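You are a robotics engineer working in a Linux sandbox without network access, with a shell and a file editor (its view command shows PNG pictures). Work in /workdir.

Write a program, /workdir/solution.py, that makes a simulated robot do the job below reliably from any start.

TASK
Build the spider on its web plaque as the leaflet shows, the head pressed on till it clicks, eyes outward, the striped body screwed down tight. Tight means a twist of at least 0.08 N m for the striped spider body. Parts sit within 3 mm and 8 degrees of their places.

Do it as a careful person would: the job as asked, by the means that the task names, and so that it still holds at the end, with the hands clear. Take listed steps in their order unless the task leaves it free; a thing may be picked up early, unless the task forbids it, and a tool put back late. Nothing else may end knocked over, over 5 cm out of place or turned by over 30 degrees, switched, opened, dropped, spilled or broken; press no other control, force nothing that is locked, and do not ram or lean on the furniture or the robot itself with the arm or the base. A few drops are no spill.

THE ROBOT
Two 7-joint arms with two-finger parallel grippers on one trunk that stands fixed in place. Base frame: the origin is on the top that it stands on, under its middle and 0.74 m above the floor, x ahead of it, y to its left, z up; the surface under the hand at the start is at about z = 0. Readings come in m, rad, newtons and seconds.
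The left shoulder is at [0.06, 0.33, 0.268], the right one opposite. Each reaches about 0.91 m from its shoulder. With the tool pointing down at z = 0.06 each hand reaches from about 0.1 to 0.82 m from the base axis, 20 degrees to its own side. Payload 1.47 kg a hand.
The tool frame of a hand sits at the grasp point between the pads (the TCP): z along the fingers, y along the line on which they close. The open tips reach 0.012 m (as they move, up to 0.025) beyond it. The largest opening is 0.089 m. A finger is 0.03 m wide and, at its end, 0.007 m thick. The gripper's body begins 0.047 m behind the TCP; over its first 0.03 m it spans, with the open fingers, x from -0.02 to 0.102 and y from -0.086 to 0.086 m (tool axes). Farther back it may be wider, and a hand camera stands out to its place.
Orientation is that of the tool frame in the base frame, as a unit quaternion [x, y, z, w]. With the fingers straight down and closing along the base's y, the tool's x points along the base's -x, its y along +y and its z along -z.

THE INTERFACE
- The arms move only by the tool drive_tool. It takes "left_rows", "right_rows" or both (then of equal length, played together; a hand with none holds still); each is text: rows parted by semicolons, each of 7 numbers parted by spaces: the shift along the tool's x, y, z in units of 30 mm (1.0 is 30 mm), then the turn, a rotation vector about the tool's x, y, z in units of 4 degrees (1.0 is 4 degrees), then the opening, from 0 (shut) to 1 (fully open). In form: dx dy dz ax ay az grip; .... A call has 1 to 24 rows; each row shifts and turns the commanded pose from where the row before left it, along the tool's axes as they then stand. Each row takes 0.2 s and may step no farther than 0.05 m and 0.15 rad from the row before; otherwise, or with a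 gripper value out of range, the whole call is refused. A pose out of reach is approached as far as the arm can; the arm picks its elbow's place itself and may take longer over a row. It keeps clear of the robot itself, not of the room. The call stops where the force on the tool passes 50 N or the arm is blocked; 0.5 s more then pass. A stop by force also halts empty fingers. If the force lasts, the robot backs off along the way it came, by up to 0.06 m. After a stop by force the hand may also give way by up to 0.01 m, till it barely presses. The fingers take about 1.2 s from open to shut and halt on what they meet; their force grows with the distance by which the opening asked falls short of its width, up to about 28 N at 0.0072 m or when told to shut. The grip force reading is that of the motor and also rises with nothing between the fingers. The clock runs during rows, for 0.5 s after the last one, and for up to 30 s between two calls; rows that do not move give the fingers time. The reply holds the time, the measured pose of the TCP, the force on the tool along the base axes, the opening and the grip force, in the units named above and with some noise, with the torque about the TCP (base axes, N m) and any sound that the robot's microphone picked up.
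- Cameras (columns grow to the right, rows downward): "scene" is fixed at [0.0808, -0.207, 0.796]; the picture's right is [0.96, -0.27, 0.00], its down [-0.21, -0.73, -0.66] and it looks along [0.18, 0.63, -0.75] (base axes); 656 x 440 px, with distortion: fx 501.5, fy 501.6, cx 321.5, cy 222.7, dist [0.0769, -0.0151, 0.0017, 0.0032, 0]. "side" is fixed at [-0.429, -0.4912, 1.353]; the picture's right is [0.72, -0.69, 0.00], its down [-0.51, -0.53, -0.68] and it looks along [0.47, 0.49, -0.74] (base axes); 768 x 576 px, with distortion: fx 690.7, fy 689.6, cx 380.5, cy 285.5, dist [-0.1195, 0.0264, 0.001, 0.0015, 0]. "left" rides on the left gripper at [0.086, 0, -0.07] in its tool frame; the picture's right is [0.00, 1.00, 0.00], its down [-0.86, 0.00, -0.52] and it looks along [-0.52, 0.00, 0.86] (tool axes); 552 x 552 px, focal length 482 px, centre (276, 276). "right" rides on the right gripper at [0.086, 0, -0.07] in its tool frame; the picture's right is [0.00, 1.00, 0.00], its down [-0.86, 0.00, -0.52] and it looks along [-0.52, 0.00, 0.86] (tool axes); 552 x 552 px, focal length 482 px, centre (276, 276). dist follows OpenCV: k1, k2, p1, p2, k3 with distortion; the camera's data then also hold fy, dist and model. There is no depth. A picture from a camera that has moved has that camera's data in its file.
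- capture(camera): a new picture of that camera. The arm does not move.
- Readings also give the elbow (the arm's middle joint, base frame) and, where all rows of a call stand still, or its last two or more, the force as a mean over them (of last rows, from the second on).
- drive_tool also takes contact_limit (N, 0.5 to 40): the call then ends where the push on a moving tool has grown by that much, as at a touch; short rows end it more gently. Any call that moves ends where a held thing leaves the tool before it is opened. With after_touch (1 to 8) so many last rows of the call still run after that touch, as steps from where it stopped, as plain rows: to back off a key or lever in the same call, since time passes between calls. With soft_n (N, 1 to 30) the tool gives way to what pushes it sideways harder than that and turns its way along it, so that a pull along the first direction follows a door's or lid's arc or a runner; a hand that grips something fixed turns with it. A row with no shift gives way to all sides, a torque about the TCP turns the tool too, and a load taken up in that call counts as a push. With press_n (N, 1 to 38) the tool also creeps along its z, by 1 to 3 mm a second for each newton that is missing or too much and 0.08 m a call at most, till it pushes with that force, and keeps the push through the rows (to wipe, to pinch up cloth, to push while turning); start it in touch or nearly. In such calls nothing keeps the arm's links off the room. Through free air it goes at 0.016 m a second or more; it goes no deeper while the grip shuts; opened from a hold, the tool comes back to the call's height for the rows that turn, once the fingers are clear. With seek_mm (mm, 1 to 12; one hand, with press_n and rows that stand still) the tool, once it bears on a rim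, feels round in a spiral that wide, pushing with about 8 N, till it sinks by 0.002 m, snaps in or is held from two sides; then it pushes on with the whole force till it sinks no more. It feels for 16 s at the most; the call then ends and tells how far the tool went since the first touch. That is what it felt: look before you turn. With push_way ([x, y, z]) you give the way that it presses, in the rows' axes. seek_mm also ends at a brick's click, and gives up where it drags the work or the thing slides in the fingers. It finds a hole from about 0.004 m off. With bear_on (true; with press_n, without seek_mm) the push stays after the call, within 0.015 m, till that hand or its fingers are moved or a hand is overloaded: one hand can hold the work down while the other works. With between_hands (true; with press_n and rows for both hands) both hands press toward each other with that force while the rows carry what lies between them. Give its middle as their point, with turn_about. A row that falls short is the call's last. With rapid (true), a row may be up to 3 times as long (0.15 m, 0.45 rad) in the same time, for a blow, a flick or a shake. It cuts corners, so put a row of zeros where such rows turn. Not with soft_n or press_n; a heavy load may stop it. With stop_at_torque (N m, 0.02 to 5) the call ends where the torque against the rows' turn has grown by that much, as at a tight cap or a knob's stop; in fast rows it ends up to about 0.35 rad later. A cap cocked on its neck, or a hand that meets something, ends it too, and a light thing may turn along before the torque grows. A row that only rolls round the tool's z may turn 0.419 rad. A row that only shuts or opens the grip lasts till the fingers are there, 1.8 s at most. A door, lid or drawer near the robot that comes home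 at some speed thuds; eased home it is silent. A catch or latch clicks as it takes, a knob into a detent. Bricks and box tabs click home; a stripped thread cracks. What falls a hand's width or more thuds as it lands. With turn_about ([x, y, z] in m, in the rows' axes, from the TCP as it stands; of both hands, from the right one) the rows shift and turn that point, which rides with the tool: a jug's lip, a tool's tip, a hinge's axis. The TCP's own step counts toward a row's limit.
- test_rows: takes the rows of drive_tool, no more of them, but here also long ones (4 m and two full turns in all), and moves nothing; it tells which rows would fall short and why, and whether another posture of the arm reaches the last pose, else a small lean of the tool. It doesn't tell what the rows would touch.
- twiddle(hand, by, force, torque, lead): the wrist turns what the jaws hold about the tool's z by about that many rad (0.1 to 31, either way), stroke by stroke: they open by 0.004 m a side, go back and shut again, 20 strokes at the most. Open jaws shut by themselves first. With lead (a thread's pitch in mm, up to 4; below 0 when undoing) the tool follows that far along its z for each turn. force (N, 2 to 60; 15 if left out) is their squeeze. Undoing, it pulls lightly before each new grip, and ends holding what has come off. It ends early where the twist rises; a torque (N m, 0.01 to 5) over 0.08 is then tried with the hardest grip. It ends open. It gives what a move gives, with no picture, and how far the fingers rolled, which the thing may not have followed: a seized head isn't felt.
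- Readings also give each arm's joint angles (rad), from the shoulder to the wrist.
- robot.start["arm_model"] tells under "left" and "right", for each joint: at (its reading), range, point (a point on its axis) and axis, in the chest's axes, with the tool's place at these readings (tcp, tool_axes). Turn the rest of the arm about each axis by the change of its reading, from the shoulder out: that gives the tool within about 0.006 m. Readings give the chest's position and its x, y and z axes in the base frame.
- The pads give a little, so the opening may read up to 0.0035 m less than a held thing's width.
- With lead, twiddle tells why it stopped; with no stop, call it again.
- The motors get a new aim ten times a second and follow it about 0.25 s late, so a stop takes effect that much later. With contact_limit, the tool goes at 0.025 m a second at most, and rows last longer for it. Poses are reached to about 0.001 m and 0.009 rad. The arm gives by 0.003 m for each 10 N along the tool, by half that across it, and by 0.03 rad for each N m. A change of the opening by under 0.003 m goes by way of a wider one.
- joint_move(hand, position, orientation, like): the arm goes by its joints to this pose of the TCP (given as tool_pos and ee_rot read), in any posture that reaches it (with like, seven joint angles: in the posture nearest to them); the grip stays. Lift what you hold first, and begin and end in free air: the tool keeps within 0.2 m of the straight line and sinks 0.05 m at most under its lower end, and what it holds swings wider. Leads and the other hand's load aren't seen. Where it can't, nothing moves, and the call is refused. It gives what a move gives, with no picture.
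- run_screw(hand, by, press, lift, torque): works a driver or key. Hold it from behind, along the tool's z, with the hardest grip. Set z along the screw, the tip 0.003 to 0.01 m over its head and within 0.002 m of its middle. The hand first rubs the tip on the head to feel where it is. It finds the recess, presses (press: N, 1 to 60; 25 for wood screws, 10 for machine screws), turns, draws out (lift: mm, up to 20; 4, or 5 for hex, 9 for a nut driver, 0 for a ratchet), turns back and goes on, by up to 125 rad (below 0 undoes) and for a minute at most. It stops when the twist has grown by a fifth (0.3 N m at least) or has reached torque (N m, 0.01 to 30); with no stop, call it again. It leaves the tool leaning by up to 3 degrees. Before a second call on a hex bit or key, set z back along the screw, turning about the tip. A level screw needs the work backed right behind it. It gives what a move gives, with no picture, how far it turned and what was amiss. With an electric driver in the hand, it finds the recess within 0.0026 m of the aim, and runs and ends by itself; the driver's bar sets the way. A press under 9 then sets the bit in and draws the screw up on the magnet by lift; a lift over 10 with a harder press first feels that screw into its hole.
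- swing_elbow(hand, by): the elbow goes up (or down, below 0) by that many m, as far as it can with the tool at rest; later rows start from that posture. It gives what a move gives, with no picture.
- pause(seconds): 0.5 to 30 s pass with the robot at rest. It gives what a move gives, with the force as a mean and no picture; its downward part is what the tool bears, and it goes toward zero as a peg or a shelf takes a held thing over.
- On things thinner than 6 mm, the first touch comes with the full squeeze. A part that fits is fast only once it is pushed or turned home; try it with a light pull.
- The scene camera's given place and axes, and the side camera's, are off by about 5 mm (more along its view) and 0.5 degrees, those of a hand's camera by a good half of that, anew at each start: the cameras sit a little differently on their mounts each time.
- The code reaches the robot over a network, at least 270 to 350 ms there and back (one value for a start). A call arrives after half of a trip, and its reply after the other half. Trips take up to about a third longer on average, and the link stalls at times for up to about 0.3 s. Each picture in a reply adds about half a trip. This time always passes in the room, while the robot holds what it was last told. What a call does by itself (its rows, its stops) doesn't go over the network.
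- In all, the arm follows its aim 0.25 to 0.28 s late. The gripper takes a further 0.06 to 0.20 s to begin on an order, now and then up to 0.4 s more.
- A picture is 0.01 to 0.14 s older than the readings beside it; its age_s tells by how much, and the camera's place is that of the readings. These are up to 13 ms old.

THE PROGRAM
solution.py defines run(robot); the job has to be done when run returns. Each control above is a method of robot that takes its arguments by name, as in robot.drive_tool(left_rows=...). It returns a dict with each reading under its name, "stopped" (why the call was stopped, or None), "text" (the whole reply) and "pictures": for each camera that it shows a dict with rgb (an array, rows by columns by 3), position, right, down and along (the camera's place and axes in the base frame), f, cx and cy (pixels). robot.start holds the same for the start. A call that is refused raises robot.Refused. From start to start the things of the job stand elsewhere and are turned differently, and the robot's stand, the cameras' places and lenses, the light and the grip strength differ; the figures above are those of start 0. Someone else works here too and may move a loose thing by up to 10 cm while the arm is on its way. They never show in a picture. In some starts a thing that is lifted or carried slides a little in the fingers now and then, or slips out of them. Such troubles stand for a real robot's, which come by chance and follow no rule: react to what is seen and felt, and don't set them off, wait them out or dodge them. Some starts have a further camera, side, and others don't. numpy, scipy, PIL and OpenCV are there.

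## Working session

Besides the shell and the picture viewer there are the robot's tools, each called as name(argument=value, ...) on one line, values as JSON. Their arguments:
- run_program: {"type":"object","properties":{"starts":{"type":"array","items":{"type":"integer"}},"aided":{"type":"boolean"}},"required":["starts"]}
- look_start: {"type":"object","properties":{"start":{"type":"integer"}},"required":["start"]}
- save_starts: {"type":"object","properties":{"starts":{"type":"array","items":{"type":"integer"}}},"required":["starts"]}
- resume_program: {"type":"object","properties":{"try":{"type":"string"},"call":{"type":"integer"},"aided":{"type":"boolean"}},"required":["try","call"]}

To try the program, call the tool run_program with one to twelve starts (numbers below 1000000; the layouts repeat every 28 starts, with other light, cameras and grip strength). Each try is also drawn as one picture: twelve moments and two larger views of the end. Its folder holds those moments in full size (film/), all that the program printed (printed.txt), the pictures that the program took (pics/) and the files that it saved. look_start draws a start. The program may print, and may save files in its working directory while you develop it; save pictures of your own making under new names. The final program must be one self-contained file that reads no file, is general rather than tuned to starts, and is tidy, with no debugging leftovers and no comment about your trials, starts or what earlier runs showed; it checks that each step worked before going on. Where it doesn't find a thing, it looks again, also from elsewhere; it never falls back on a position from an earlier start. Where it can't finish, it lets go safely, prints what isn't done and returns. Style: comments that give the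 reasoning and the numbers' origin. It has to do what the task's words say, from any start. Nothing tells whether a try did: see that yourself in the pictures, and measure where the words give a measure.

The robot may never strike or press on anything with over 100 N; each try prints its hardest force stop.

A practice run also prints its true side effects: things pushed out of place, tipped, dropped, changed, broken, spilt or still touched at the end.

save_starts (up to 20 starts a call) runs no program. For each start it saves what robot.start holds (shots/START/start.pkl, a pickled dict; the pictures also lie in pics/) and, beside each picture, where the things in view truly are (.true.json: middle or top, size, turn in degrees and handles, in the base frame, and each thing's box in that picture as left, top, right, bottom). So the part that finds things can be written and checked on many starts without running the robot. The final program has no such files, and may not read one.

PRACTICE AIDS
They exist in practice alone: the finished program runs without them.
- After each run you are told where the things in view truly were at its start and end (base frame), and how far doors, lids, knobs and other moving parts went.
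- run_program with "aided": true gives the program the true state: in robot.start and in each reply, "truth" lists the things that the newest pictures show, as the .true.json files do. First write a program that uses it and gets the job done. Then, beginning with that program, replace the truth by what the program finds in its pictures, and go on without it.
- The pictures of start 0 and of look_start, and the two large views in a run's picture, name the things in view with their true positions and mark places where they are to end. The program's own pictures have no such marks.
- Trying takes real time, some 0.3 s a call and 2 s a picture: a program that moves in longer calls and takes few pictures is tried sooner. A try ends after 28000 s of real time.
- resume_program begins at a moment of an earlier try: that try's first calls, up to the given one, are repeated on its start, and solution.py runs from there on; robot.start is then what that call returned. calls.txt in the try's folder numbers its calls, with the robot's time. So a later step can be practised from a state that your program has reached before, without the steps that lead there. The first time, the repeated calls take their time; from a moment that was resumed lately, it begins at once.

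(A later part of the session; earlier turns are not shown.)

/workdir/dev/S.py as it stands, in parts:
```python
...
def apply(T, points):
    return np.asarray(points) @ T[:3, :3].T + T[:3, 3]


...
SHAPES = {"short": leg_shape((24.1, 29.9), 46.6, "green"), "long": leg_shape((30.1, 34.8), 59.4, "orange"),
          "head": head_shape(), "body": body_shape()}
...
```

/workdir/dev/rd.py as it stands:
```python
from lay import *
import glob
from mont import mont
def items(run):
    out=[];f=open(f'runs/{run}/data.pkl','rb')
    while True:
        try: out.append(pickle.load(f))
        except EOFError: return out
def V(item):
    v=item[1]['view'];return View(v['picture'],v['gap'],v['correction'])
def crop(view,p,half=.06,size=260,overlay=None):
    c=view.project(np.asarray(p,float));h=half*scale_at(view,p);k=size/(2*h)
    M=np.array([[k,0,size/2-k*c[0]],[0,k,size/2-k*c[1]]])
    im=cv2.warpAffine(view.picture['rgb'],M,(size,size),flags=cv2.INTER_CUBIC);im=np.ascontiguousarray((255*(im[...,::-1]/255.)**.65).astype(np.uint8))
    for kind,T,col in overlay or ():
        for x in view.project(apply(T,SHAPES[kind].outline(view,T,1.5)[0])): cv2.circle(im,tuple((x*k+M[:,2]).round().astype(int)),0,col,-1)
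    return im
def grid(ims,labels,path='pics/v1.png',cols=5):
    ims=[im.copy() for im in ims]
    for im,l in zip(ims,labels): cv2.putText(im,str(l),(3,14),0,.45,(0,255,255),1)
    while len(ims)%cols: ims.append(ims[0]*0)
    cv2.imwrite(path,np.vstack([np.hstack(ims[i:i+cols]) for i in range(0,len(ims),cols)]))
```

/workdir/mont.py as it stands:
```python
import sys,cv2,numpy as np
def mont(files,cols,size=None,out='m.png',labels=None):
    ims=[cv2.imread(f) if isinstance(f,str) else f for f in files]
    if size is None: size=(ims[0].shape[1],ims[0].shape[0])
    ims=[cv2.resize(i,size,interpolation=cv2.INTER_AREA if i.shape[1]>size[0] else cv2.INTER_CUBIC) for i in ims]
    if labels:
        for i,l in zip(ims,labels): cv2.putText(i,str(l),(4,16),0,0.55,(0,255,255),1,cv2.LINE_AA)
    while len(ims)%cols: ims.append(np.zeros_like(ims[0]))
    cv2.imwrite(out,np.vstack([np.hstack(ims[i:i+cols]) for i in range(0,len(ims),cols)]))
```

```bash
cd /workdir && awk '$1>=985' runs/031_start99/log.txt | cut -c1-190 | head -80; cat src/01_log.py; cat src/35_parts.py
```

```text
  985 lowered 4.822 [-1.3  0.4  4. ]
  989 pushed 4.822 [-3.6  1.   7. ] False
 1002 [108] track [ 0.8  0.6  0.  -0.   0.   0. ] 0.849
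 1009 [109] track [ 0.5 -0.1  0.3  0.   0.1  0. ] 0.894
 1030 stroke 3.0 -0.209 0.011 [-3.3  1.  10.8] [0.271 0.257 0.067] [ 0.532 -0.546 -0.079  3.053 -0.389  0.707 -1.108]
 1040 [110] track [-0.6 -0.4  0.  -0.  -0.  -0. ] 0.924
 1060 stroke 2.7 -0.209 0.04 [-4.1  3.1  9.8] [0.273 0.257 0.068] [ 0.475 -0.485 -0.01   3.    -0.291  0.745 -0.888]
 1071 [111] track [-0.5  0.  -0.  -0.   0.  -0.1] 0.923
 1093 stroke 3.0 -0.209 -0.012 [-5.7 -1.4  9.7] [0.272 0.258 0.069] [ 0.496 -0.552 -0.037  3.053 -0.351  0.705 -1.133]
 1104 [112] track [-0.2 -0.6 -0.1 -0.  -0.   0. ] 0.896
 1124 stroke 3.0 -0.209 -0.01 [-0.5 -1.7  7.9] [0.272 0.258 0.067] [ 0.482 -0.55  -0.021  3.056 -0.34   0.696 -1.141]
 1134 [113] track [-0.3 -0.8 -0.   0.  -0.  -0. ] 0.914
 1155 stroke 3.0 -0.209 0.031 [ 1.1  0.9 11. ] [0.272 0.259 0.069] [ 0.473 -0.559 -0.019  3.056 -0.326  0.703 -1.157]
 1164 [114] track [ 0.2 -0.1  0.1  0.  -0.   0. ] 0.874
 1184 stroke 3.0 -0.209 0.059 [ 6.8 -3.5 10.6] [0.27  0.258 0.067] [ 0.475 -0.55  -0.007  3.054 -0.316  0.705 -1.162]
 1195 [115] track [ 3.1 -0.4 -0.   0.   0.   0.2] 0.786
 1208   reply 736.0 stopped in row 15 (left hand): the torque grew by the amount asked; the commanded pose is now the measured one stopped in row 15 (left hand): the torque grew by the amoun
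 1211 tighten 0.077 [0.04, 0.19, 0.09] [-6.6  2.8 16. ] -0.08
 1214 tighten 0.059 [0.03, 0.17, 0.07] [-5.   0.7 16.8] -0.098
 1216 tighten 0.058 [-0.02, 0.14, 0.07] [-5.4  0.4 14.5] -0.115
 1219 tighten 0.041 [-0.08, 0.17, 0.06] [-5.2 -2.  16.8] -0.127
 1222 tighten 0.103 [0.02, 0.2, 0.11] [-3.3  1.8 16.5] -0.145
 1225 tighten 0.118 [-0.03, 0.24, 0.13] [-3.7  0.5 19. ] -0.166
 1228 tighten 0.136 [0.01, 0.12, 0.15] [-2.6 -2.1 14.8] -0.171
 1231 tighten 0.213 [-0.07, 0.13, 0.23] [-2.3 -3.4 16.6] -0.199
 1234 tighten 0.392 [0.04, 0.05, 0.41] [-3.  -2.7 17.7] -0.209
 1237 tighten 0.305 [0.04, 0.07, 0.32] [-2.4 -2.2 16.6] -0.208
 1237 stroke 2.7 -0.209 0.305 [-2.4 -2.2 16.6] [0.273 0.258 0.057] [ 0.278 -0.346  0.073  2.922  0.002  0.764 -0.208]
 1253 [116] locate [267.5 261.2  -0.6   0.    0.   25. ]
 1254 [117] track [-0.   0.   0.1  0.   0.  -0. ] 0.964
 1255 [118] track [-0.  0.  0. -0. -0.  0.] 0.964
 1255 [119] check 0 [ 0.25   0.004 -0.194  0.293 -0.434 -0.519] 0.849
 1255 [120] track [-0.  0.  0.  0. -0. -0.] 0.964
 1255 [121] check 1 [ 2.937 -1.484 -0.191  0.898 -0.15   0.574] 0.621
 1260 [122] track [-0.2  0.1  0.3  0.   0.   0. ] 0.975
 1260 [123] check 1 [ 1.211 -0.711 -0.846  3.686  4.75  -0.615] 0.611
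 1261 [124] track [ 0.2 -0.1 -0.3 -0.  -0.  -0. ] 0.973
 1261 [125] check 2 [-0.147  0.357 -0.065  0.098  1.021  0.263] 0.925
 1261 [126] track [ 0. -0. -0. -0.  0. -0.] 0.964
 1261 [127] check 3 [ 0.26  -0.294  0.199  0.079  0.598 -0.667] 0.946
 1262 [128] track [ 0. -0. -0.  0.  0. -0.] 0.964
 1262 [129] check 4 [ 0.267  0.427  0.153 -0.057 -0.483  1.245] 0.787
 1262 [130] track [-0. -0. -0.  0.  0. -0.] 0.964
 1262 [131] check 5 [-0.482  0.401 -0.203 -0.433  0.64   0.127] 0.863
 1262 [132] track [ 0.  0.  0.  0. -0.  0.] 0.964
 1263 [133] check 6 [ 0.111  0.052  0.041 -0.081  0.367 -0.003] 0.934
 1263 [134] track [-0. -0. -0. -0. -0.  0.] 0.964
 1263 [135] check 7 [ 0.451  0.379 -0.056 -0.008  0.422  1.405] 0.91
 1263 [136] track [ 0. -0. -0. -0.  0. -0.] 0.964
 1264 [137] check 8 [ 0.551 -0.254  0.35   0.295  0.42   0.188] 0.882
 1264 [138] track [-0.  0.  0.  0. -0.  0.] 0.964
 1264 [139] check 9 [ 0.027  0.008  0.301 -0.583 -0.037  0.572] 0.882


import pickle, time as _time
np.set_printoptions(precision=3, suppress=True, linewidth=200)
_T0 = _time.time()
_N = [0]
def six(T): return np.r_[T[:3, 3] * 1000, turn_of(T) / DEG].round(1)
def log(*words, **data):
    with open("log.txt", "a") as f:
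        if data:
            view = data.get("view")
            if view is not None:
                data["view"] = dict(picture=view.picture, gap=view.gap, correction=inverse(view.given) @ view.camera)
            with open("data.pkl", "ab") as g:
                pickle.dump((words[0], data), g)
            words = (f"[{_N[0]}]",) + words
            _N[0] += 1
        print(f"{_time.time() - _T0:5.0f}", *[round(w, 3) if isinstance(w, float) else w for w in words], file=f)
def log_reply(reply, arm):
    extra = [l for l in reply["text"].splitlines() if not l.startswith(("time", "left_", "right_", "chest", "left joints allow", "right joints allow", "head pan"))]
    if extra or reply["stopped"]:
        log("  reply", reply["time"], reply["stopped"], "|".join(extra)[:330], arm.tool[:3, 3], arm.force, arm.gap, arm.q.round(2))


# ---------------------------------------------------------------------------------------------------------------
# The kit.  Its sizes were measured by fitting these shapes to close pictures of the hand camera.
# ---------------------------------------------------------------------------------------------------------------

KNEE_RADIUS, KNEE_WIDTH, BAR_WIDTH, HIP_Z = np.array([7.5, 13, 8, 16.8]) * MM
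# The plaque's frame lies under its middle, with x toward the head's peg.
WEB_Z, WEB_RADIUS, HUB_Z, HUB_RADIUS, BOSS_Z, STUD_Z = np.array([8, 94, 20, 32, 30, 40]) * MM
SOCKET_RADIUS, SOCKET_SIDE, HEAD_PEG_X, HEAD_PEG_Z = np.array([24.3, 8.6, 48, 17]) * MM
# As on the leaflet: the short green legs take the middle sockets, the long orange ones those in front and behind.
SOCKETS = {"short": (78, 114, -78, -114), "long": (42, 150, -42, -150)}


def leg_shape(knee, foot, colour):
    """A bent bar with a round knee.  The frame lies under the peg, with x toward the foot; arguments in mm."""
    hip, bend, knee, half = np.array([0, HIP_Z / MM]), np.array([8.7, HIP_Z / MM]), np.array(knee), 3.9

    def bar(a, b):
        angles = np.arctan2(*(b - a)[::-1]) + np.linspace(-np.pi / 2, np.pi / 2, 7)
        end = half * np.c_[np.cos(angles), np.sin(angles)]
        return np.vstack([b + end, a - end])

    along = unit([foot - knee[0], -knee[1]])
    side = half * np.array([-along[1], along[0]])
    heel = foot + half / along[1]
    toe = foot - half / along[1] + 2.6 * along[0] / along[1]
    shin = [knee + side, knee - side, (heel, 0), (toe, 2.6), (toe + 0.3, 1.3), (toe - 0.7, 0)]
    peg = [(x, z) for x in (-3.8, 3.8) for z in (0, hip[1])]
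    solids = [Solid(np.array(prism(p, -4, 4)) * MM, "glossy") for p in (peg, bar(hip, bend), bar(bend, knee), shin)]
    solids.append(Solid(prism(circle(*knee * MM, KNEE_RADIUS), -KNEE_WIDTH / 2, KNEE_WIDTH / 2), colour))
    joints = [np.array([x, 0, z]) * MM for x, z in ((0, 3), hip, bend, knee, (foot - 2, 3))]
    spheres = [beads(a, b, 5.3 * MM) for a, b in zip(joints, joints[1:])]
    return Shape(solids, joints[3], np.vstack(spheres + [np.r_[joints[3], 8.5 * MM]]))


def head_shape():
    """A ball on a flat foot; the eyes look along x."""
    skull = lathe(np.array([(9.6, 0), (13, 4.4), (13.9, 11.3), (13.3, 17.9), (9.8, 23.6), (5.2, 26.2), (.5, 27)]) * MM)
    cap = lathe([(4.3 * MM * np.sin(a), 4.3 * MM * np.cos(a)) for a in np.linspace(0.25, 1.45, 5)], 16)
    eyes = [apply(shift(10.76 * MM, s * 5.23 * MM, 18.2 * MM) @ spin(z=s * 0.45) @ spin(y=1.15), cap) for s in (-1, 1)]
    ball = lathe([(1.7 * np.sin(a), 1.7 * np.cos(a)) for a in np.linspace(0.3, np.pi - 0.3, 6)], 10)
    pupils = [Solid((ball + (14.7, s * 5.3, 19.2)) * MM, "red") for s in (-1, 1)]
    return Shape([Solid(skull, "dark")] + [Solid(eye, "white") for eye in eyes] + pupils, (0, 0, 12.5 * MM),
                 np.array([(0, 0, 13.2, 14.8), (10.8, 5.2, 18.2, 5.5), (10.8, -5.2, 18.2, 5.5)]) * MM)


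def body_shape():
    """A ball on a flat foot, dark and orange by turns."""
    rings = np.array([(16.9, 0), (23.9, 7.1), (27.1, 15.4), (27.1, 18.4), (26.9, 24.5), (25.7, 27.4), (24.1, 30.6),
                      (20.7, 35.5), (16, 38.5), (12.8, 40.2), (1, 42)]) * MM
    cuts = (0, 2, 3, 5, 6, 7, 8, 10)
    return Shape([Solid(lathe(rings[a:b + 1]), "orange" if k % 2 else "dark")
                  for k, (a, b) in enumerate(zip(cuts, cuts[1:]))], (0, 0, 20 * MM),
                 np.c_[circle(0, 0, 7, 8), np.full((8, 2), (20.5, 21))] * MM)


# Radius and height of the middle of each of the body's bands.
BODY_BANDS = np.array([(24.6, 9), (27.1, 16.9), (27, 23), (24.9, 29), (22.4, 33), (18.3, 37), (9, 40.8)]) * MM
SHAPES = {"short": leg_shape((24.1, 29.9), 46.6, "green"), "long": leg_shape((30.1, 34.8), 59.4, "orange"),
          "head": head_shape(), "body": body_shape()}
WIDTH = {"short": KNEE_WIDTH, "long": KNEE_WIDTH, "head": 27.8 * MM, "body": 54 * MM}
NAMES = {"short": "short leg", "long": "long leg", "head": "head", "body": "body"}


def socket_seat(degrees):
    return spin(z=degrees * DEG) @ shift(SOCKET_RADIUS, 0, WEB_Z)


HEAD_SEAT, BODY_SEAT = shift(HEAD_PEG_X, 0, WEB_Z), shift(z=BOSS_Z)


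class Web:
    """The plaque, matched by its thin white lines: twelve spokes and three rings that sag between them."""

    pivot = np.array([0, 0, WEB_Z])

    def __init__(self):
        self.hub = Shape([Solid(lathe([(r, WEB_Z), (r, z)]), "grey") for r, z in
                          ((HUB_RADIUS + MM, HUB_Z), (13 * MM, BOSS_Z), (5 * MM, STUD_Z))], self.pivot)
        points, ahead = [], []
        for k in range(12):
            spoke = np.array([np.cos((15 + 30 * k) * DEG), np.sin((15 + 30 * k) * DEG), 0])
            for r in np.array([39, 43, 47, 58, 62, 66, 76, 80, 84]) * MM:        # between the crossings
                points.append(r * spoke)
                ahead.append((r + 0.1 * MM) * spoke)
            for r in np.array([52.8, 70.4, 88.0]) * MM:
                for t in np.linspace(-10, 10, 7) * DEG:
                    for out, u in ((points, t), (ahead, t + 0.001)):
                        out.append(apply(spin(z=30 * k * DEG + u), [r * (1 - 0.158 * np.cos(6 * u)), 0, 0]))
        self.points, self.ahead = np.array(points) + self.pivot, np.array(ahead) + self.pivot

    def match(self, view, T, reach):
        pixels = view.project(apply(T, self.points))
        normals = unit((view.project(apply(T, self.ahead)) - pixels)[:, ::-1] * [1, -1])
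        keep = view.shows(pixels, 8) & (self.hub.first_hit(view, T, pixels)[0] < 0)
        offsets = np.arange(-reach - 5, reach + 5.01, 0.5)
        green = view.across(pixels[keep], normals[keep], offsets)[..., 1]
        green = ndimage.gaussian_filter1d(green, 2.0, axis=1)
        # A line is brighter than the ground 3.5 px to both of its sides.
        ridge = np.log(green + 8) - np.log(np.maximum(np.roll(green, 7, 1), np.roll(green, -7, 1)) + 8)
        bulge = -np.gradient(np.gradient(ndimage.gaussian_filter1d(green, 2.0, axis=1), axis=1), axis=1)
        found, _ = best_offsets(np.maximum(bulge, 0) * (ndimage.maximum_filter1d(ridge, 5, axis=1) > 0.08), offsets, reach)
        strength = ridge[np.arange(len(found)), np.round((found - offsets[0]) * 2).astype(int)]
        return self.points[keep], normals[keep], found, np.clip(strength / 0.2, 0, 1) * (strength > 0.08)


WEB = Web()


def calibrate(views, seeming):
    """The camera's true place on its mount and the web's pose, from views of the web from several sides.

    `seeming` holds the web's pose in each view on its own, wherever the faulty mount makes it seem to lie.
    """
    def unpack(x):
        return pose(x[:3], x[3:6]), upright(x[6], x[7], 0, x[8])

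    x = np.r_[np.zeros(6), seeming[0][:2, 3], heading(seeming[0])]
    seeming = [T @ spin(z=30 * DEG * np.round((x[8] - heading(T)) / (30 * DEG))) for T in seeming]
    for _ in range(2):
        found = [matches(WEB, view, T, 2.5) for view, T in zip(views, seeming)]

        def misses(x):
            correction, T = unpack(x)
            return np.concatenate([np.sqrt(w) * np.sum((view.project(apply(T, p), view.given @ correction) - at) * n, 1)
                                   for view, (p, n, at, w) in zip(views, found)] + [x[:3] / 0.005, x[3:6] / 0.005])

        result = least_squares(misses, x, loss="soft_l1", f_scale=0.5, x_scale=1e-3, max_nfev=30)
        x = result.x
        correction, plaque = unpack(x)
        for view in views:
            view.correct(correction)
        seeming = [plaque] * len(views)
    return correction, plaque, float(np.median(np.abs(result.fun)))
```

```bash
cd /workdir && cat > dev/t21.py <<'EOF'
from rd import *
run=sys.argv[1];it=items(run);ims=[];lab=[]
for n in map(int,sys.argv[2:]):
    v=V(it[n]);d=it[n][1]
    p=apply(d['T'],SHAPES[d['kind']].pivot) if 'T' in d else d['plaque'][:3,3]
    ims.append(crop(v,p,.05,420));lab.append(n)
    if 'T' in d: ims.append(crop(v,p,.05,420,[(d['kind'],d['T'],(0,255,255))]));lab.append(n)
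grid(ims,lab,cols=4)
EOF
python3 dev/t21.py 031_start99 88 121 123 129
```

```text
(no output)
```

View /workdir/pics/v1.png

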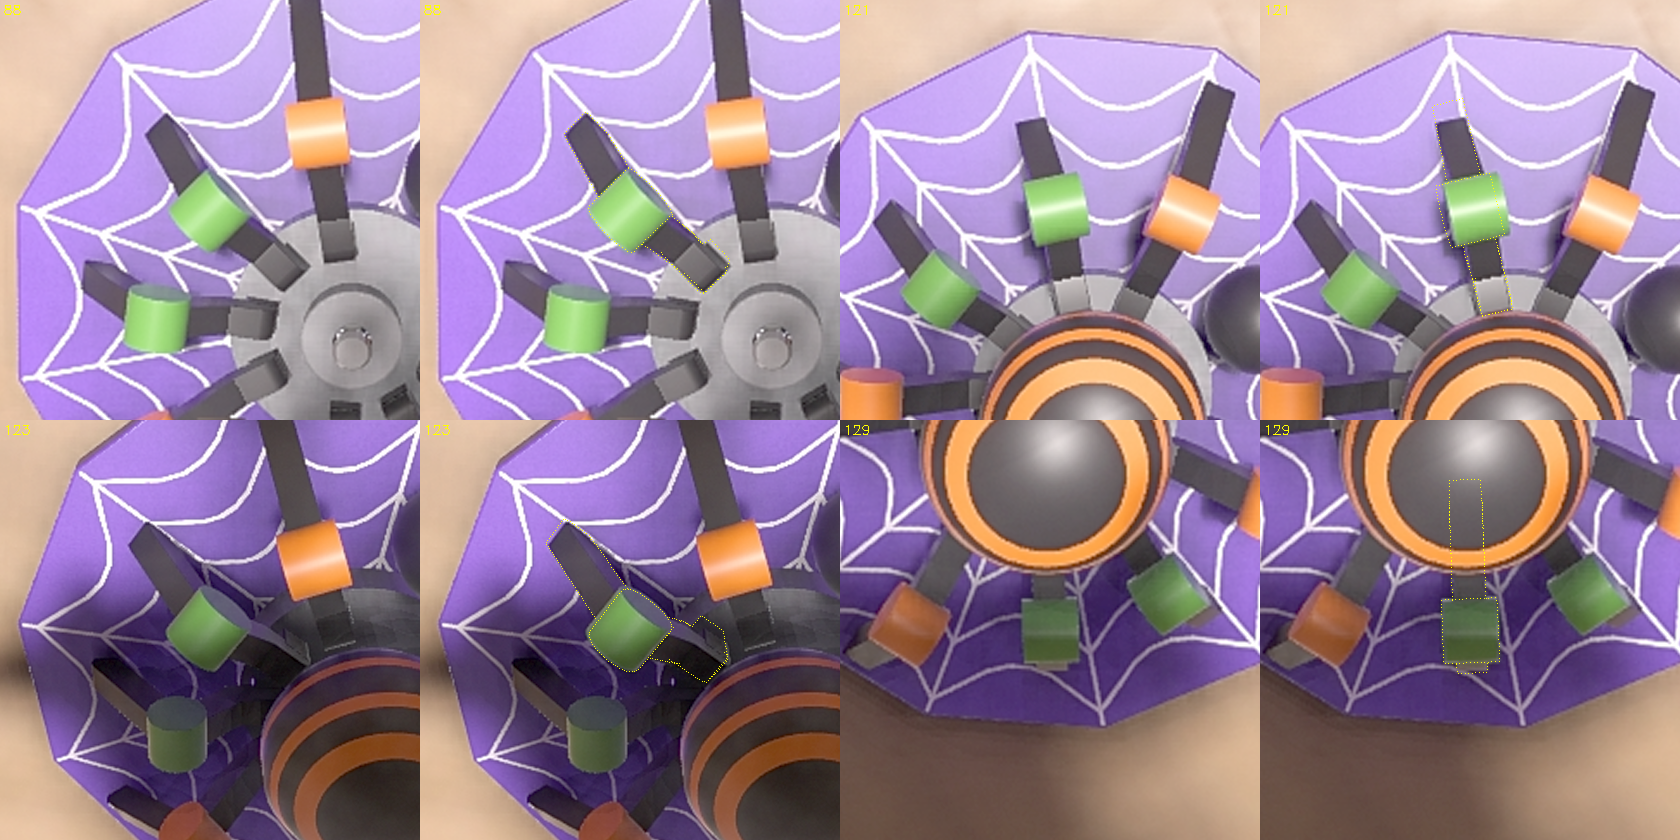

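```bash
cd /workdir && cat > dev/t22.py <<'EOF'
from rd import *
run=sys.argv[1];it=items(run);ims=[];lab=[]
for n in map(int,sys.argv[2:]):
    v=V(it[n]);im=cv2.resize(v.picture['rgb'],(400,400));im=np.ascontiguousarray((255*(im[...,::-1]/255.)**.65).astype(np.uint8))
    ims.append(im);lab.append(n)
grid(ims,lab,cols=4)
EOF
python3 dev/t22.py 031_start99 108 109 110 111 112 113 114 115; grep -h -E " stroke " runs/029_*/log.txt runs/031_*/log.txt | awk '{print}' | sed 's/\[/ /g; s/\]/ /g' | awk '$5>0.15{print $4,$5,$8,$11}' | tr '\n' ';'
```

```text
0.0 0.377 18. 0.069;0.0 0.481 16.5 0.067;0.0 0.539 15.7 0.068;0.0 0.627 19.7 0.068;0.0 0.339 18. 0.068;0.0 0.242 18.4 0.069;0.0 0.33 17.3 0.068;0.0 0.509 17.9 0.067;0.0 0.52 17.7 0.068;0.0 0.421 17.5 0.068;0.0 0.291 18.2 0.068;0.0 0.487 16. 0.067;0.0 0.347 18.2 0.063;0.0 0.256 17.6 0.068;0.0 0.342 18.1 0.068;0.0 0.407 17.1 0.067;0.0 0.492 18.1 0.067;0.0 0.245 16.7 0.066;0.0 0.391 18.8 0.062;0.0 0.56 15. 0.068;0.0 0.328 16.3 0.068;0.0 0.448 18.4 0.068;-0.209 0.305 16.6 0.057;
```

View /workdir/pics/v1.png

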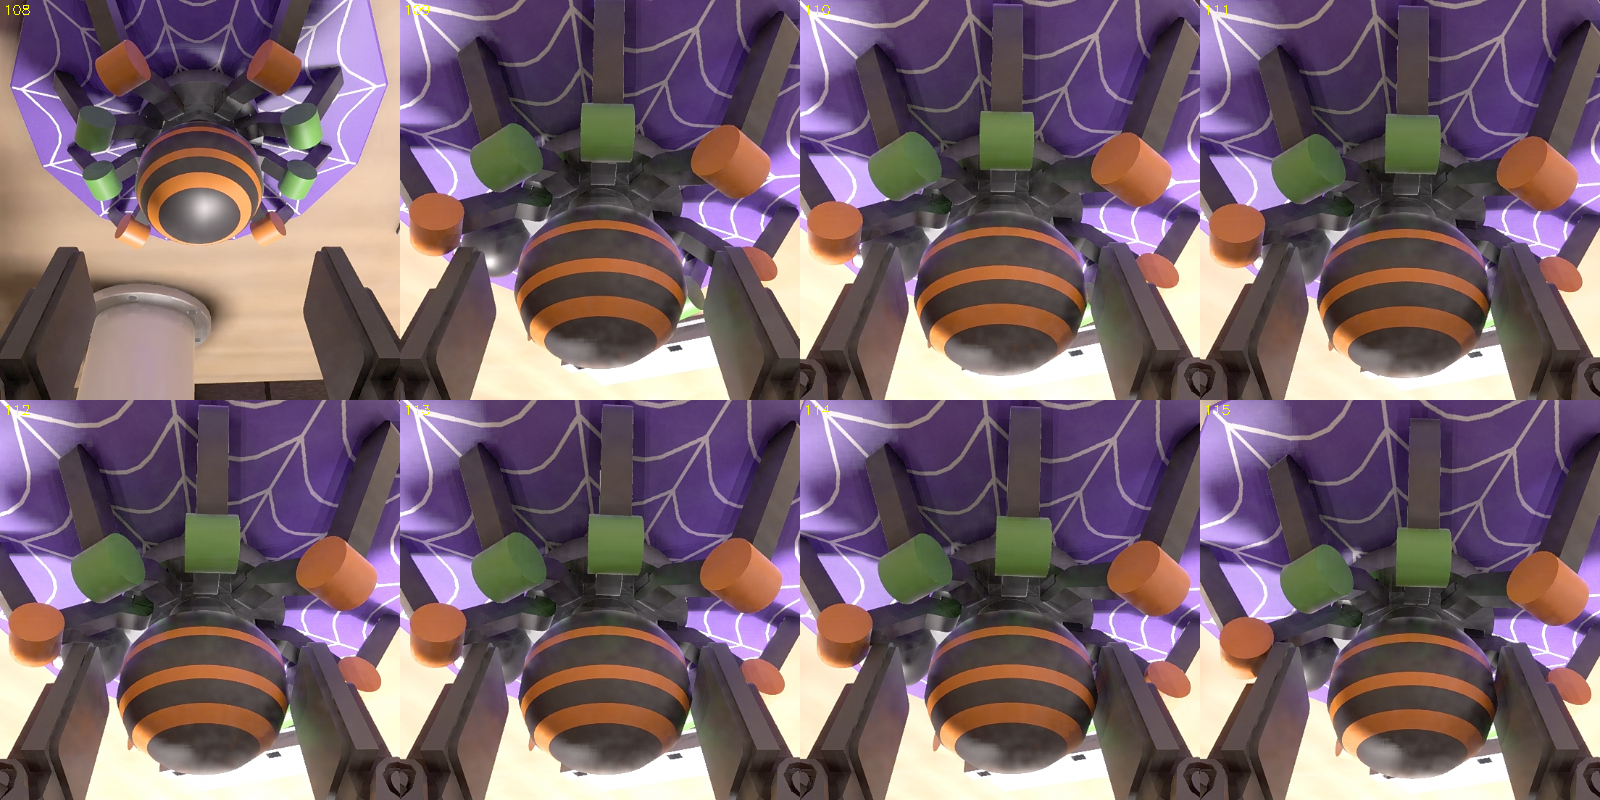

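```bash
cd /workdir && awk '$1>=630 && $1<=775' runs/031_start99/log.txt | cut -c1-200; echo; awk '$1>=560 && $1<=760' runs/031_start81/log.txt | cut -c1-200; echo; awk '$1>=1085 && $1<=1150' runs/031_start79/log.txt | cut -c1-200; echo;  awk '$1>=1040 && $1<=1130' runs/031_start89/log.txt | cut -c1-200
```

```text
  630 [59] check 6 [ 0.044 -0.194  0.839 -0.17  -1.544 -0.289] 0.86
  635 [60] notice [('long', 0.91, 422, 492, 35)]
  662 [61] fetch long [420.7 461.6   0.1  -0.3  -0.1  88.1] cost [3.111 8.039] slant 14.885 grasp [ 32.1   0.   54.5   0.  165.    0. ] q [-0.269 -0.089 -0.045  2.569 -0.445  0.616 -1.555] change [ 0.
  666 shut 0.013 [ 0.7  0.8 -1.1  0.1  0.1 -0.1] [-0.4 -0.5  0.3]
  676 [62] hold long [ 1.482  0.001 -6.469  0.519 -1.58   0.161] 0.919 0.013
  676 [63] track [-0.4  0.6 -0.2  0.  -0.  -0. ] 0.933
  681 [64] track [ 0.2 -0.   0.1 -0.  -0.  -0. ] 0.929
  684 lined up long [ -3.3  -0.4 -14.9   0.2  -0.1   0.1]
  691 lowered 10.987 [0.2 0.3 2.4]
  702   reply 408.7 stopped in row 3 (left hand): it sank and bears again, or is held from two sides; the commanded pose is now the measured one the left tool went since the first touch: [-0.0036, 0.0
  702 sought 5.787 [-0.4 -0.6  1.4]
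  706 pushed 5.387 [-2.1  1.8  5.9] False
  706 SETBACK it does not go home
  712 [65] hold long [-2.109  0.01   1.483  0.132  2.349  0.177] 0.781 0.013
  712 [66] track [-0.6  0.5  0.1 -0.  -0.   0. ] 0.929
  718 [67] track [ 0.2 -0.2  0.2 -0.  -0.   0. ] 0.888
  721 lined up long [ -4.   -0.4 -14.    0.    0.   -0. ]
  728 lowered 8.267 [-1.5  0.5  4.7]
  759   reply 440.2 None the left tool went since the first touch: [-0.0025, 0.0017, -0.0052] [0.232 0.302 0.072] [ 1.8 -2.7  3.8] 0.013 [ 0.18 -0.62  0.17  3.05 -0.05  0.94 -0.47]
  759 sought 3.067 [ 1.8 -2.7  3.8]
  765 pushed 2.967 [ 0.3 -2.4  7.1] False
  772 [68] track [ 1.   1.3 -0.3  0.   0.  -0.8] 0.962
  772 [69] check 7 [ 0.525  0.526 -0.022 -0.322 -0.663  0.673] 0.968

  563 [50] hold long [ 4.405  0.164 -5.763 -0.047  0.404  0.756] 0.735 0.013
  563 [51] track [ 1.   0.5 -0.2 -0.  -0.   0. ] 0.97
  569 [52] track [-0.3  0.2  0.1  0.   0.   0. ] 0.953
  572 lined up long [ -7.6  -0.1 -13.2  -0.5   0.    0.1]
  578 lowered 11.844 [1.3 1.2 2.8]
  609   reply 361.5 None the left tool went since the first touch: [0.0, -0.0014, -0.0059] [0.348 0.39  0.067] [-0.7  0.5  4.7] 0.013 [-0.38 -0.36  0.1   3.    1.31  0.43  1.1 ]
  609 sought 5.844 [-0.7  0.5  4.7]
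  613 pushed 5.544 [-1.3  0.3  5.6] False
  613 SETBACK it does not go home
  622 [53] hold long [-1.135 -0.237  0.856  0.223  2.033  0.343] 0.807 0.013
  622 [54] track [ 2.6 -0.7 -0.2 -0.  -0.  -0.1] 0.926
  628 [55] track [ 0.2  0.1  0.1  0.  -0.  -0. ] 0.936
  628 lined up long [ -8.9   0.1 -13.6   0.1   0.2   0.1]
  635 lowered 6.567 [-1.  -0.6  3.1]
  671   reply 392.8 None the left tool went since the first touch: [-0.0015, -0.0034, -0.0012] [0.345 0.389 0.064] [-1.1  0.7  1.8] 0.013 [-0.59 -0.34  0.22  2.98  1.32  0.57  0.96]
  671 sought 5.267 [-1.1  0.7  1.8]
  676 pushed 5.167 [-1.4 -0.6  6.7] False
  676 SETBACK it does not go home
  695 [56] hold long [-0.754  0.226  0.973 -0.809 10.268 -0.68 ] 0.697 0.013
  704   reply 407.7 stopped in row 7 (left hand): the force on the tool changed by as much as was asked; the commanded pose now lies on the row's line, as far along as the tool got stopped in row 7 (l
  704 set down long [400.5 547.5   0.    0.   -0.  -35.6] [-1.1  0.  -1.2  0.   0.   0. ] [-0.3  0.1 -0.2]
  717 [57] notice [('body', 0.84, 439, 220, 20), ('long', 0.96, 425, 530, 35)]
  736 [58] fetch long [400.3 547.9   0.4  -0.1   0.4 -35.8] cost [0.051 4.395] slant 0.431 grasp [ 37.1   0.   53.3   0.  180.    0. ] q [-0.567  0.033  0.086  2.395 -0.01   0.721  2.047] change [ 0.5
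  740 shut 0.013 [-0.  -1.2  0.3  0.1 -0.1  0.1] [ 1.2 -0.2 -0.4]
  749 [59] hold long [ 1.31   0.001 -0.28  -0.135  0.165  0.113] 0.963 0.013
  749 [60] track [ 3.4  0.8  0.1 -0.1  0.  -0.3] 0.941
  754 [61] track [ 0.1 -0.   0.3 -0.   0.  -0. ] 0.972
  756 lined up long [ -0.3  -0.1 -15.3  -0.3  -0.3   0.3]

 1102 [108] track [-1.6  0.8  0.4  0.  -0.  -0.2] 0.062
 1106 SETBACK the plaque is not where it was
 1112 [109] track [-4.1  2.3  0.4  0.  -0.   0.9] 0.166
 1117 [110] locate [326.  469.2  -0.2  -0.1   0.   28.6]
 1118 [111] track [ 0.  -0.  -0.   0.  -0.1 -0. ] 0.944
 1118 SETBACK the plaque is not where it was
 1126 [112] track [ 0.7  0.2  0.1 -0.   0.   0. ] 0.954
 1136 [113] track [-0.1 -0.1  0.4 -0.   0.  -0. ] 0.928

 1043 [103] track [ 1.1 -3.2  0.2 -0.   0.  -0.8] 0.803
 1071 stroke 4.2 0.0 0.072 [-0.9 -7.  10. ] [0.198 0.189 0.067] [-0.253 -0.136  0.958  2.667 -2.932 -0.581 -0.377]
 1086 [104] track [-2.1 -3.9  0.   0.   0.  -0.7] 0.822
 1091 SETBACK there is no room to turn the hand
 1105 [105] track [-0.4 -0.1 -0.3  0.1 -0.  -0. ] 0.934
 1114 [106] track [ 0.3  0.   0.3 -0.1  0.  -0. ] 0.925
```

```bash
cd /workdir && awk '$1>=1000 && $1<=1290' runs/031_start79/log.txt | grep -E "stroke|track|pushed|locate|SETBACK" | cut -c1-170 | head -30; for s in 56 63 65 76; do echo == $s; grep -B3 -A3 "plaque is not where" runs/029_start$s/log.txt | cut -c1-150; done; sed -n 95,222p src/30_fit.py
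```

```text
 1000 stroke 4.8 0.0 0.03 [-2.4 -0.9  9.6] [0.328 0.476 0.068] [-0.03  -0.264 -0.518  2.817 -0.246  0.565 -1.895]
 1014 [106] track [ 0.2 -1.  -0.1  0.  -0.  -0. ] 0.915
 1041 stroke 4.8 0.0 0.029 [-0.2 -0.7 10.7] [0.329 0.476 0.068] [-0.023 -0.264 -0.524  2.815 -0.241  0.569 -1.897]
 1053 [107] track [-0.6 -0.5 -0.2  0.   0.  -0.1] 0.917
 1084 stroke 4.8 0.0 0.052 [2.3 4.1 9.2] [0.329 0.475 0.068] [-0.026 -0.272 -0.52   2.822 -0.25   0.564 -1.88 ]
 1102 [108] track [-1.6  0.8  0.4  0.  -0.  -0.2] 0.062
 1106 SETBACK the plaque is not where it was
 1112 [109] track [-4.1  2.3  0.4  0.  -0.   0.9] 0.166
 1117 [110] locate [326.  469.2  -0.2  -0.1   0.   28.6]
 1118 [111] track [ 0.  -0.  -0.   0.  -0.1 -0. ] 0.944
 1118 SETBACK the plaque is not where it was
 1126 [112] track [ 0.7  0.2  0.1 -0.   0.   0. ] 0.954
 1136 [113] track [-0.1 -0.1  0.4 -0.   0.  -0. ] 0.928
 1176 stroke 4.8 0.0 0.342 [-6.5 -3.  18.1] [0.327 0.471 0.068] [-0.164 -0.257 -0.358  2.824 -0.154  0.571 -1.573]
 1185 [114] locate [326.4 470.2  -0.5  -0.   -0.   29. ]
 1186 [115] track [-0.  -0.   0.1  0.  -0.   0. ] 0.927
 1186 [116] track [-0. -0.  0. -0.  0.  0.] 0.927
 1187 [118] track [ 0.  0.  0. -0. -0. -0.] 0.927
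 1187 [120] track [-0. -0. -0.  0. -0.  0.] 0.927
 1187 [122] track [-0. -0.  0. -0.  0. -0.] 0.927
 1188 [124] track [-0. -0.  0.  0.  0. -0.] 0.927
 1188 [126] track [ 0.  0.  0. -0.  0.  0.] 0.927
 1188 [128] track [ 0.  0. -0.  0.  0.  0.] 0.927
 1189 [130] track [ 0.  0. -0. -0.  0. -0.] 0.927
 1189 [132] track [ 0. -0.  0.  0. -0.  0.] 0.927
 1189 [134] track [-0. -0.  0. -0.  0.  0.] 0.927
== 56
 1213 [105] track [-1.9  1.3 -0.1 -0.   0.  -0.4] 0.885
 1249 stroke 4.8 0.0 0.049 [ 0.4 -6.3 12.8] [0.349 0.331 0.068] [ 0.398 -0.307 -0.457  2.857 -0.208  0.588 -1.92 ]
 1267 [106] track [ 2.8 -0.4  1.8 -0.  -0.  -0.7] 0.051
 1270 SETBACK the plaque is not where it was
 1278 [107] track [ 7.6 -1.8 -0.2  0.  -0.  -0.9] 0.681
 1286 [108] track [-0.1  0.2  0.2  0.   0.  -0. ] 0.901
 1317 stroke 4.8 0.0 0.051 [-2.8 -1.3 10.6] [0.348 0.331 0.068] [ 0.368 -0.318 -0.422  2.871 -0.229  0.572 -1.817]
== 63
 1220 [102] track [-0.6  0.6  0.1 -0.   0.  -0.1] 0.939
 1253 stroke 4.8 0.0 0.01 [ 3.2 -4.  10. ] [0.325 0.298 0.068] [ 0.227 -0.387 -0.138  2.948 -0.079  0.578 -1.492]
 1273 [103] track [-0.9 -2.8 -0.3  0.  -0.   2.1] 0.075
 1277 SETBACK the plaque is not where it was
 1286 [104] track [-0.4  2.4  0.1  0.  -0.  -1.2] 0.045
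 1291 [105] locate [313.1 300.6  -0.6   0.    0.   17.2]
 1293 [106] track [-0. -0.  0.  0.  0.  0.] 0.936
 1293 SETBACK the plaque is not where it was
 1301 [107] track [-0.3  0.   0.6 -0.  -0.   0. ] 0.94
 1312 [108] track [ 0.2 -0.1  0.2 -0.  -0.  -0. ] 0.925
 1346 stroke 4.8 0.0 0.009 [-2.2 -4.   8.7] [0.314 0.301 0.067] [ 0.48  -0.468 -0.459  2.978 -0.358  0.613 -1.513]
== 65
 1562 [118] track [ 0.4  0.8  0.2 -0.  -0.  -0.2] 0.891
 1598 stroke 4.8 0.0 0.079 [-1.6 -9.  10.2] [0.32  0.29  0.067] [ 0.311 -0.391 -0.197  2.948 -0.124  0.593 -1.826]
 1619 [119] track [-0.7 -0.4  0.6 -0.  -0.  -0.4] 0.026
 1622 SETBACK the plaque is not where it was
 1631 [120] track [ 6.5 -3.6 -0.6  0.   0.  -1.3] 0.738
 1642 [121] track [ 0.4 -0.2  0.5  0.   0.  -0. ] 0.919
 1663   reply 892.7 stopped in row 23 (left hand): the torque grew by the amount asked; the commanded pose is now the measured one stopped in row 23 (
== 76
 1292 [105] track [ 0.4  2.4 -0.1  0.  -0.  -0.1] 0.894
 1324 stroke 4.8 0.0 0.004 [ 3.3 -4.   9.2] [0.331 0.204 0.068] [ 0.794 -0.262 -0.4    2.82  -0.155  0.586 -1.868]
 1344 [106] track [ 5.5  0.2  1.8 -0.   0.  -0.3] 0.076
 1349 SETBACK the plaque is not where it was
 1357 [107] track [ 1.7 -0.3  0.8 -0.   0.   0.1] 0.096
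 1362 [108] locate [322.8 207.8  -0.3   0.    0.1   2.9]
 1363 [109] track [-0.  -0.   0.1  0.   0.1  0. ] 0.945
 1363 SETBACK the plaque is not where it was
 1370 [110] track [-0.6  0.6  0.3  0.  -0.  -0. ] 0.939
 1381 [111] track [-0.2 -0.3 -0.   0.   0.   0. ] 0.94
 1414 stroke 4.8 0.0 0.043 [-3.3  3.7 10.3] [0.324 0.208 0.068] [ 0.703 -0.295 -0.302  2.862 -0.164  0.565 -1.794]
    r, g, b = np.moveaxis(np.log(rgb + 6.0), -1, 0)
    return {"dark": lambda: -(r + g + b) / 3, "white": lambda: (g + b) / 2, "green": lambda: g - (2 * r + b) / 3,
            "orange": lambda: r - (g + b) / 2, "purple": lambda: b - g, "red": lambda: r - g,
            "grey": lambda: -np.ptp([r, g, b], axis=0)}[colour]()


def best_offsets(score, offsets, reach):
    """For each row, where its peak lies (near ones are preferred) and how high it is."""
    peaks = (score[:, 1:-1] >= score[:, :-2]) & (score[:, 1:-1] > score[:, 2:]) & (np.abs(offsets[1:-1]) <= reach)
    best = (np.where(peaks, score[:, 1:-1], 0) * np.exp(-0.5 * (offsets[1:-1] / reach) ** 2)).argmax(1) + 1
    rows = np.arange(len(score))
    before, at, after = score[rows, best - 1], score[rows, best], score[rows, best + 1]
    fraction = np.clip(0.5 * (before - after) / np.minimum(before - 2 * at + after, -1e-9), -0.5, 0.5)
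    return offsets[best] + fraction * (offsets[1] - offsets[0]), np.where(peaks[rows, best - 1], at, 0)


class Shape:
    """A thing made of convex solids.  It is matched by its outline and by the borders between its colours.

    The pivot is where it is held.  The spheres stand for it where clearances are worked out.
    """

    def __init__(self, solids, pivot, spheres=None):
        self.solids, self.pivot, self.spheres = solids, np.asarray(pivot, float), spheres
        self.corners = np.vstack([s.corners for s in solids])

    def spheres_at(self, T):
        return np.c_[apply(T, self.spheres[:, :3]), self.spheres[:, 3]]

    def first_hit(self, view, T, pixels):
        """Which solid each pixel shows (-1 for none), and how far off."""
        eye, rays = apply(inverse(T), view.eye), view.rays(pixels) @ T[:3, :3]
        entry = np.array([s.entry(eye, rays) for s in self.solids])
        return np.where(np.isfinite(entry.min(0)), entry.argmin(0), -1), entry.min(0)

    def outline(self, view, T, spacing=3.0):
        """Points of the thing that lie on a visible border, the border's outward normals, and the colours within."""
        points, normals, owner = [], [], []
        for k, solid in enumerate(self.solids):
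            flat = view.project(apply(T, solid.corners))
            ring = cv2.convexHull(flat.astype(np.float32), returnPoints=False).ravel()
            ring = np.r_[ring, ring[0]]
            sides = np.diff(flat[ring], axis=0)
            run = np.r_[0, np.cumsum(np.linalg.norm(sides, axis=1))]
            at = np.arange(spacing / 2, run[-1], max(spacing, run[-1] / 150))
            points.append(np.stack([np.interp(at, run, c) for c in solid.corners[ring].T], 1))
            normals.append(unit(sides[np.searchsorted(run, at) - 1][:, ::-1] * [1, -1]))
            owner.append(np.full(len(at), k))
        points, normals, owner = np.vstack(points), np.vstack(normals), np.concatenate(owner)
        pixels = view.project(apply(T, points))
        colours = np.array([s.colour for s in self.solids] + [""])
        within, beyond = (self.first_hit(view, T, pixels + s * normals)[0] for s in (-0.7, 2.0))
        keep = (colours[within] == colours[owner]) & (colours[beyond] != colours[owner])
        keep &= view.shows(pixels) & view.shows(pixels + 2 * normals)
        return points[keep], normals[keep], colours[owner][keep]

    def match(self, view, T, reach):
        """Outline points, their normals, how far along these the picture's edge lies, and how sure that is."""
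        points, normals, colours = self.outline(view, T)
        offsets = np.arange(-reach - 3, reach + 3.01, 0.5)
        rgb = view.across(view.project(apply(T, points)), normals, offsets)
        step = np.zeros(rgb.shape[:2])
        for colour in set(colours):       # where a flat dark face mirrors a lamp, it is light grey
            like = np.array([likeness(rgb[colours == colour], c) for c in {"glossy": ("dark", "grey")}.get(colour, [colour])])
            step[colours == colour, 4:-4] = np.max(like[..., :-8] - like[..., 8:], 0)
        # The steepest change marks the edge; the colours 2 px to either side say whether it can be this thing's.
        slope = np.linalg.norm(ndimage.gaussian_filter1d(rgb, 1.2, axis=1, order=1), axis=2)
        fits = ndimage.maximum_filter1d(np.clip(step / 0.25, 0, 1), 3, axis=1)
        level = ndimage.gaussian_filter1d(rgb.mean(2), 12, axis=1) + 15
        found, strength = best_offsets(slope / level * fits, offsets, reach)
        return points, normals, found, np.clip(strength / 0.06, 0, 1) * (strength > 0.015)


def moved(T, pivot, change):
    """T shifted and turned about a pivot, in its own axes."""
    return T @ shift(*pivot) @ pose(change[:3], change[3:]) @ shift(*-pivot)


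def change_between(A, B, pivot):
    D = shift(*-pivot) @ inverse(A) @ B @ shift(*pivot)
    return np.r_[D[:3, 3], turn_of(D)]


def matches(shape, view, T, reach, blockers=()):
    """shape.match without the points that other things hide.  Gives points, normals, target pixels and weights."""
    points, normals, found, weight = shape.match(view, T, reach)
    pixels = view.project(apply(T, points))
    depth = apply(inverse(view.camera) @ T, points)[:, 2]
    keep = np.ones(len(points), bool)
    for other, place in blockers:
        for s in (-2, 2):
            keep &= other.first_hit(view, place, pixels + s * normals)[1] > depth + 0.03
    return points[keep], normals[keep], (pixels + found[:, None] * normals)[keep], weight[keep]


def agreement(shape, view, T):
    """The share of the outline that fits, with a leg's few cross edges counting as much as its long sides."""
    points, normals, at, weight = matches(shape, view, T, 2)
    fits = (np.abs(np.sum((view.project(apply(T, points)) - at) * normals, 1)) < 1) * np.minimum(2 * weight, 1)
    return float(fits @ np.sum(normals @ np.linalg.inv(normals.T @ normals + np.eye(2)) * normals, 1) / 2)


def fit(shape, views, T, spread, reaches=(6, 4, 2.5, 2), prior=None, blockers=()):
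    """Move T till the shape's marks lie on those in the pictures.

    `spread` tells how far the thing is expected to be from `prior`, along and about its own axes.  Returns the pose
    and the share of the marks that were found within a pixel.
    """
    prior = T if prior is None else prior
    for reach in reaches:
        found = [(view,) + matches(shape, view, T, reach, blockers) for view in views]
        weight = np.concatenate([f[4] for f in found])
        if len(weight) < 12:
            return T, 0.0

        def misses(place):
            return np.concatenate([np.sum((v.project(apply(place, p)) - at) * n, 1) for v, p, n, at, _ in found])

        for _ in range(3):
            miss = misses(T)
            J = np.stack([misses(moved(T, shape.pivot, 1e-5 * e)) - miss for e in np.eye(6)], 1) / 1e-5
            # Neighbouring marks err alike, so each counts as if it were good to 1.5 px only.
            w = weight / (1 + (miss / (0.3 * reach)) ** 2) / 1.5 ** 2
            stiff = 1 / np.square(spread)
            step = np.linalg.solve(J.T @ (J * w[:, None]) + np.diag(stiff),
                                   -J.T @ (w * miss) - stiff * change_between(prior, T, shape.pivot))
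            T = moved(T, shape.pivot, step)
    return T, float(np.mean((np.abs(misses(T)) < 1.0) * np.minimum(2 * weight, 1)))
```

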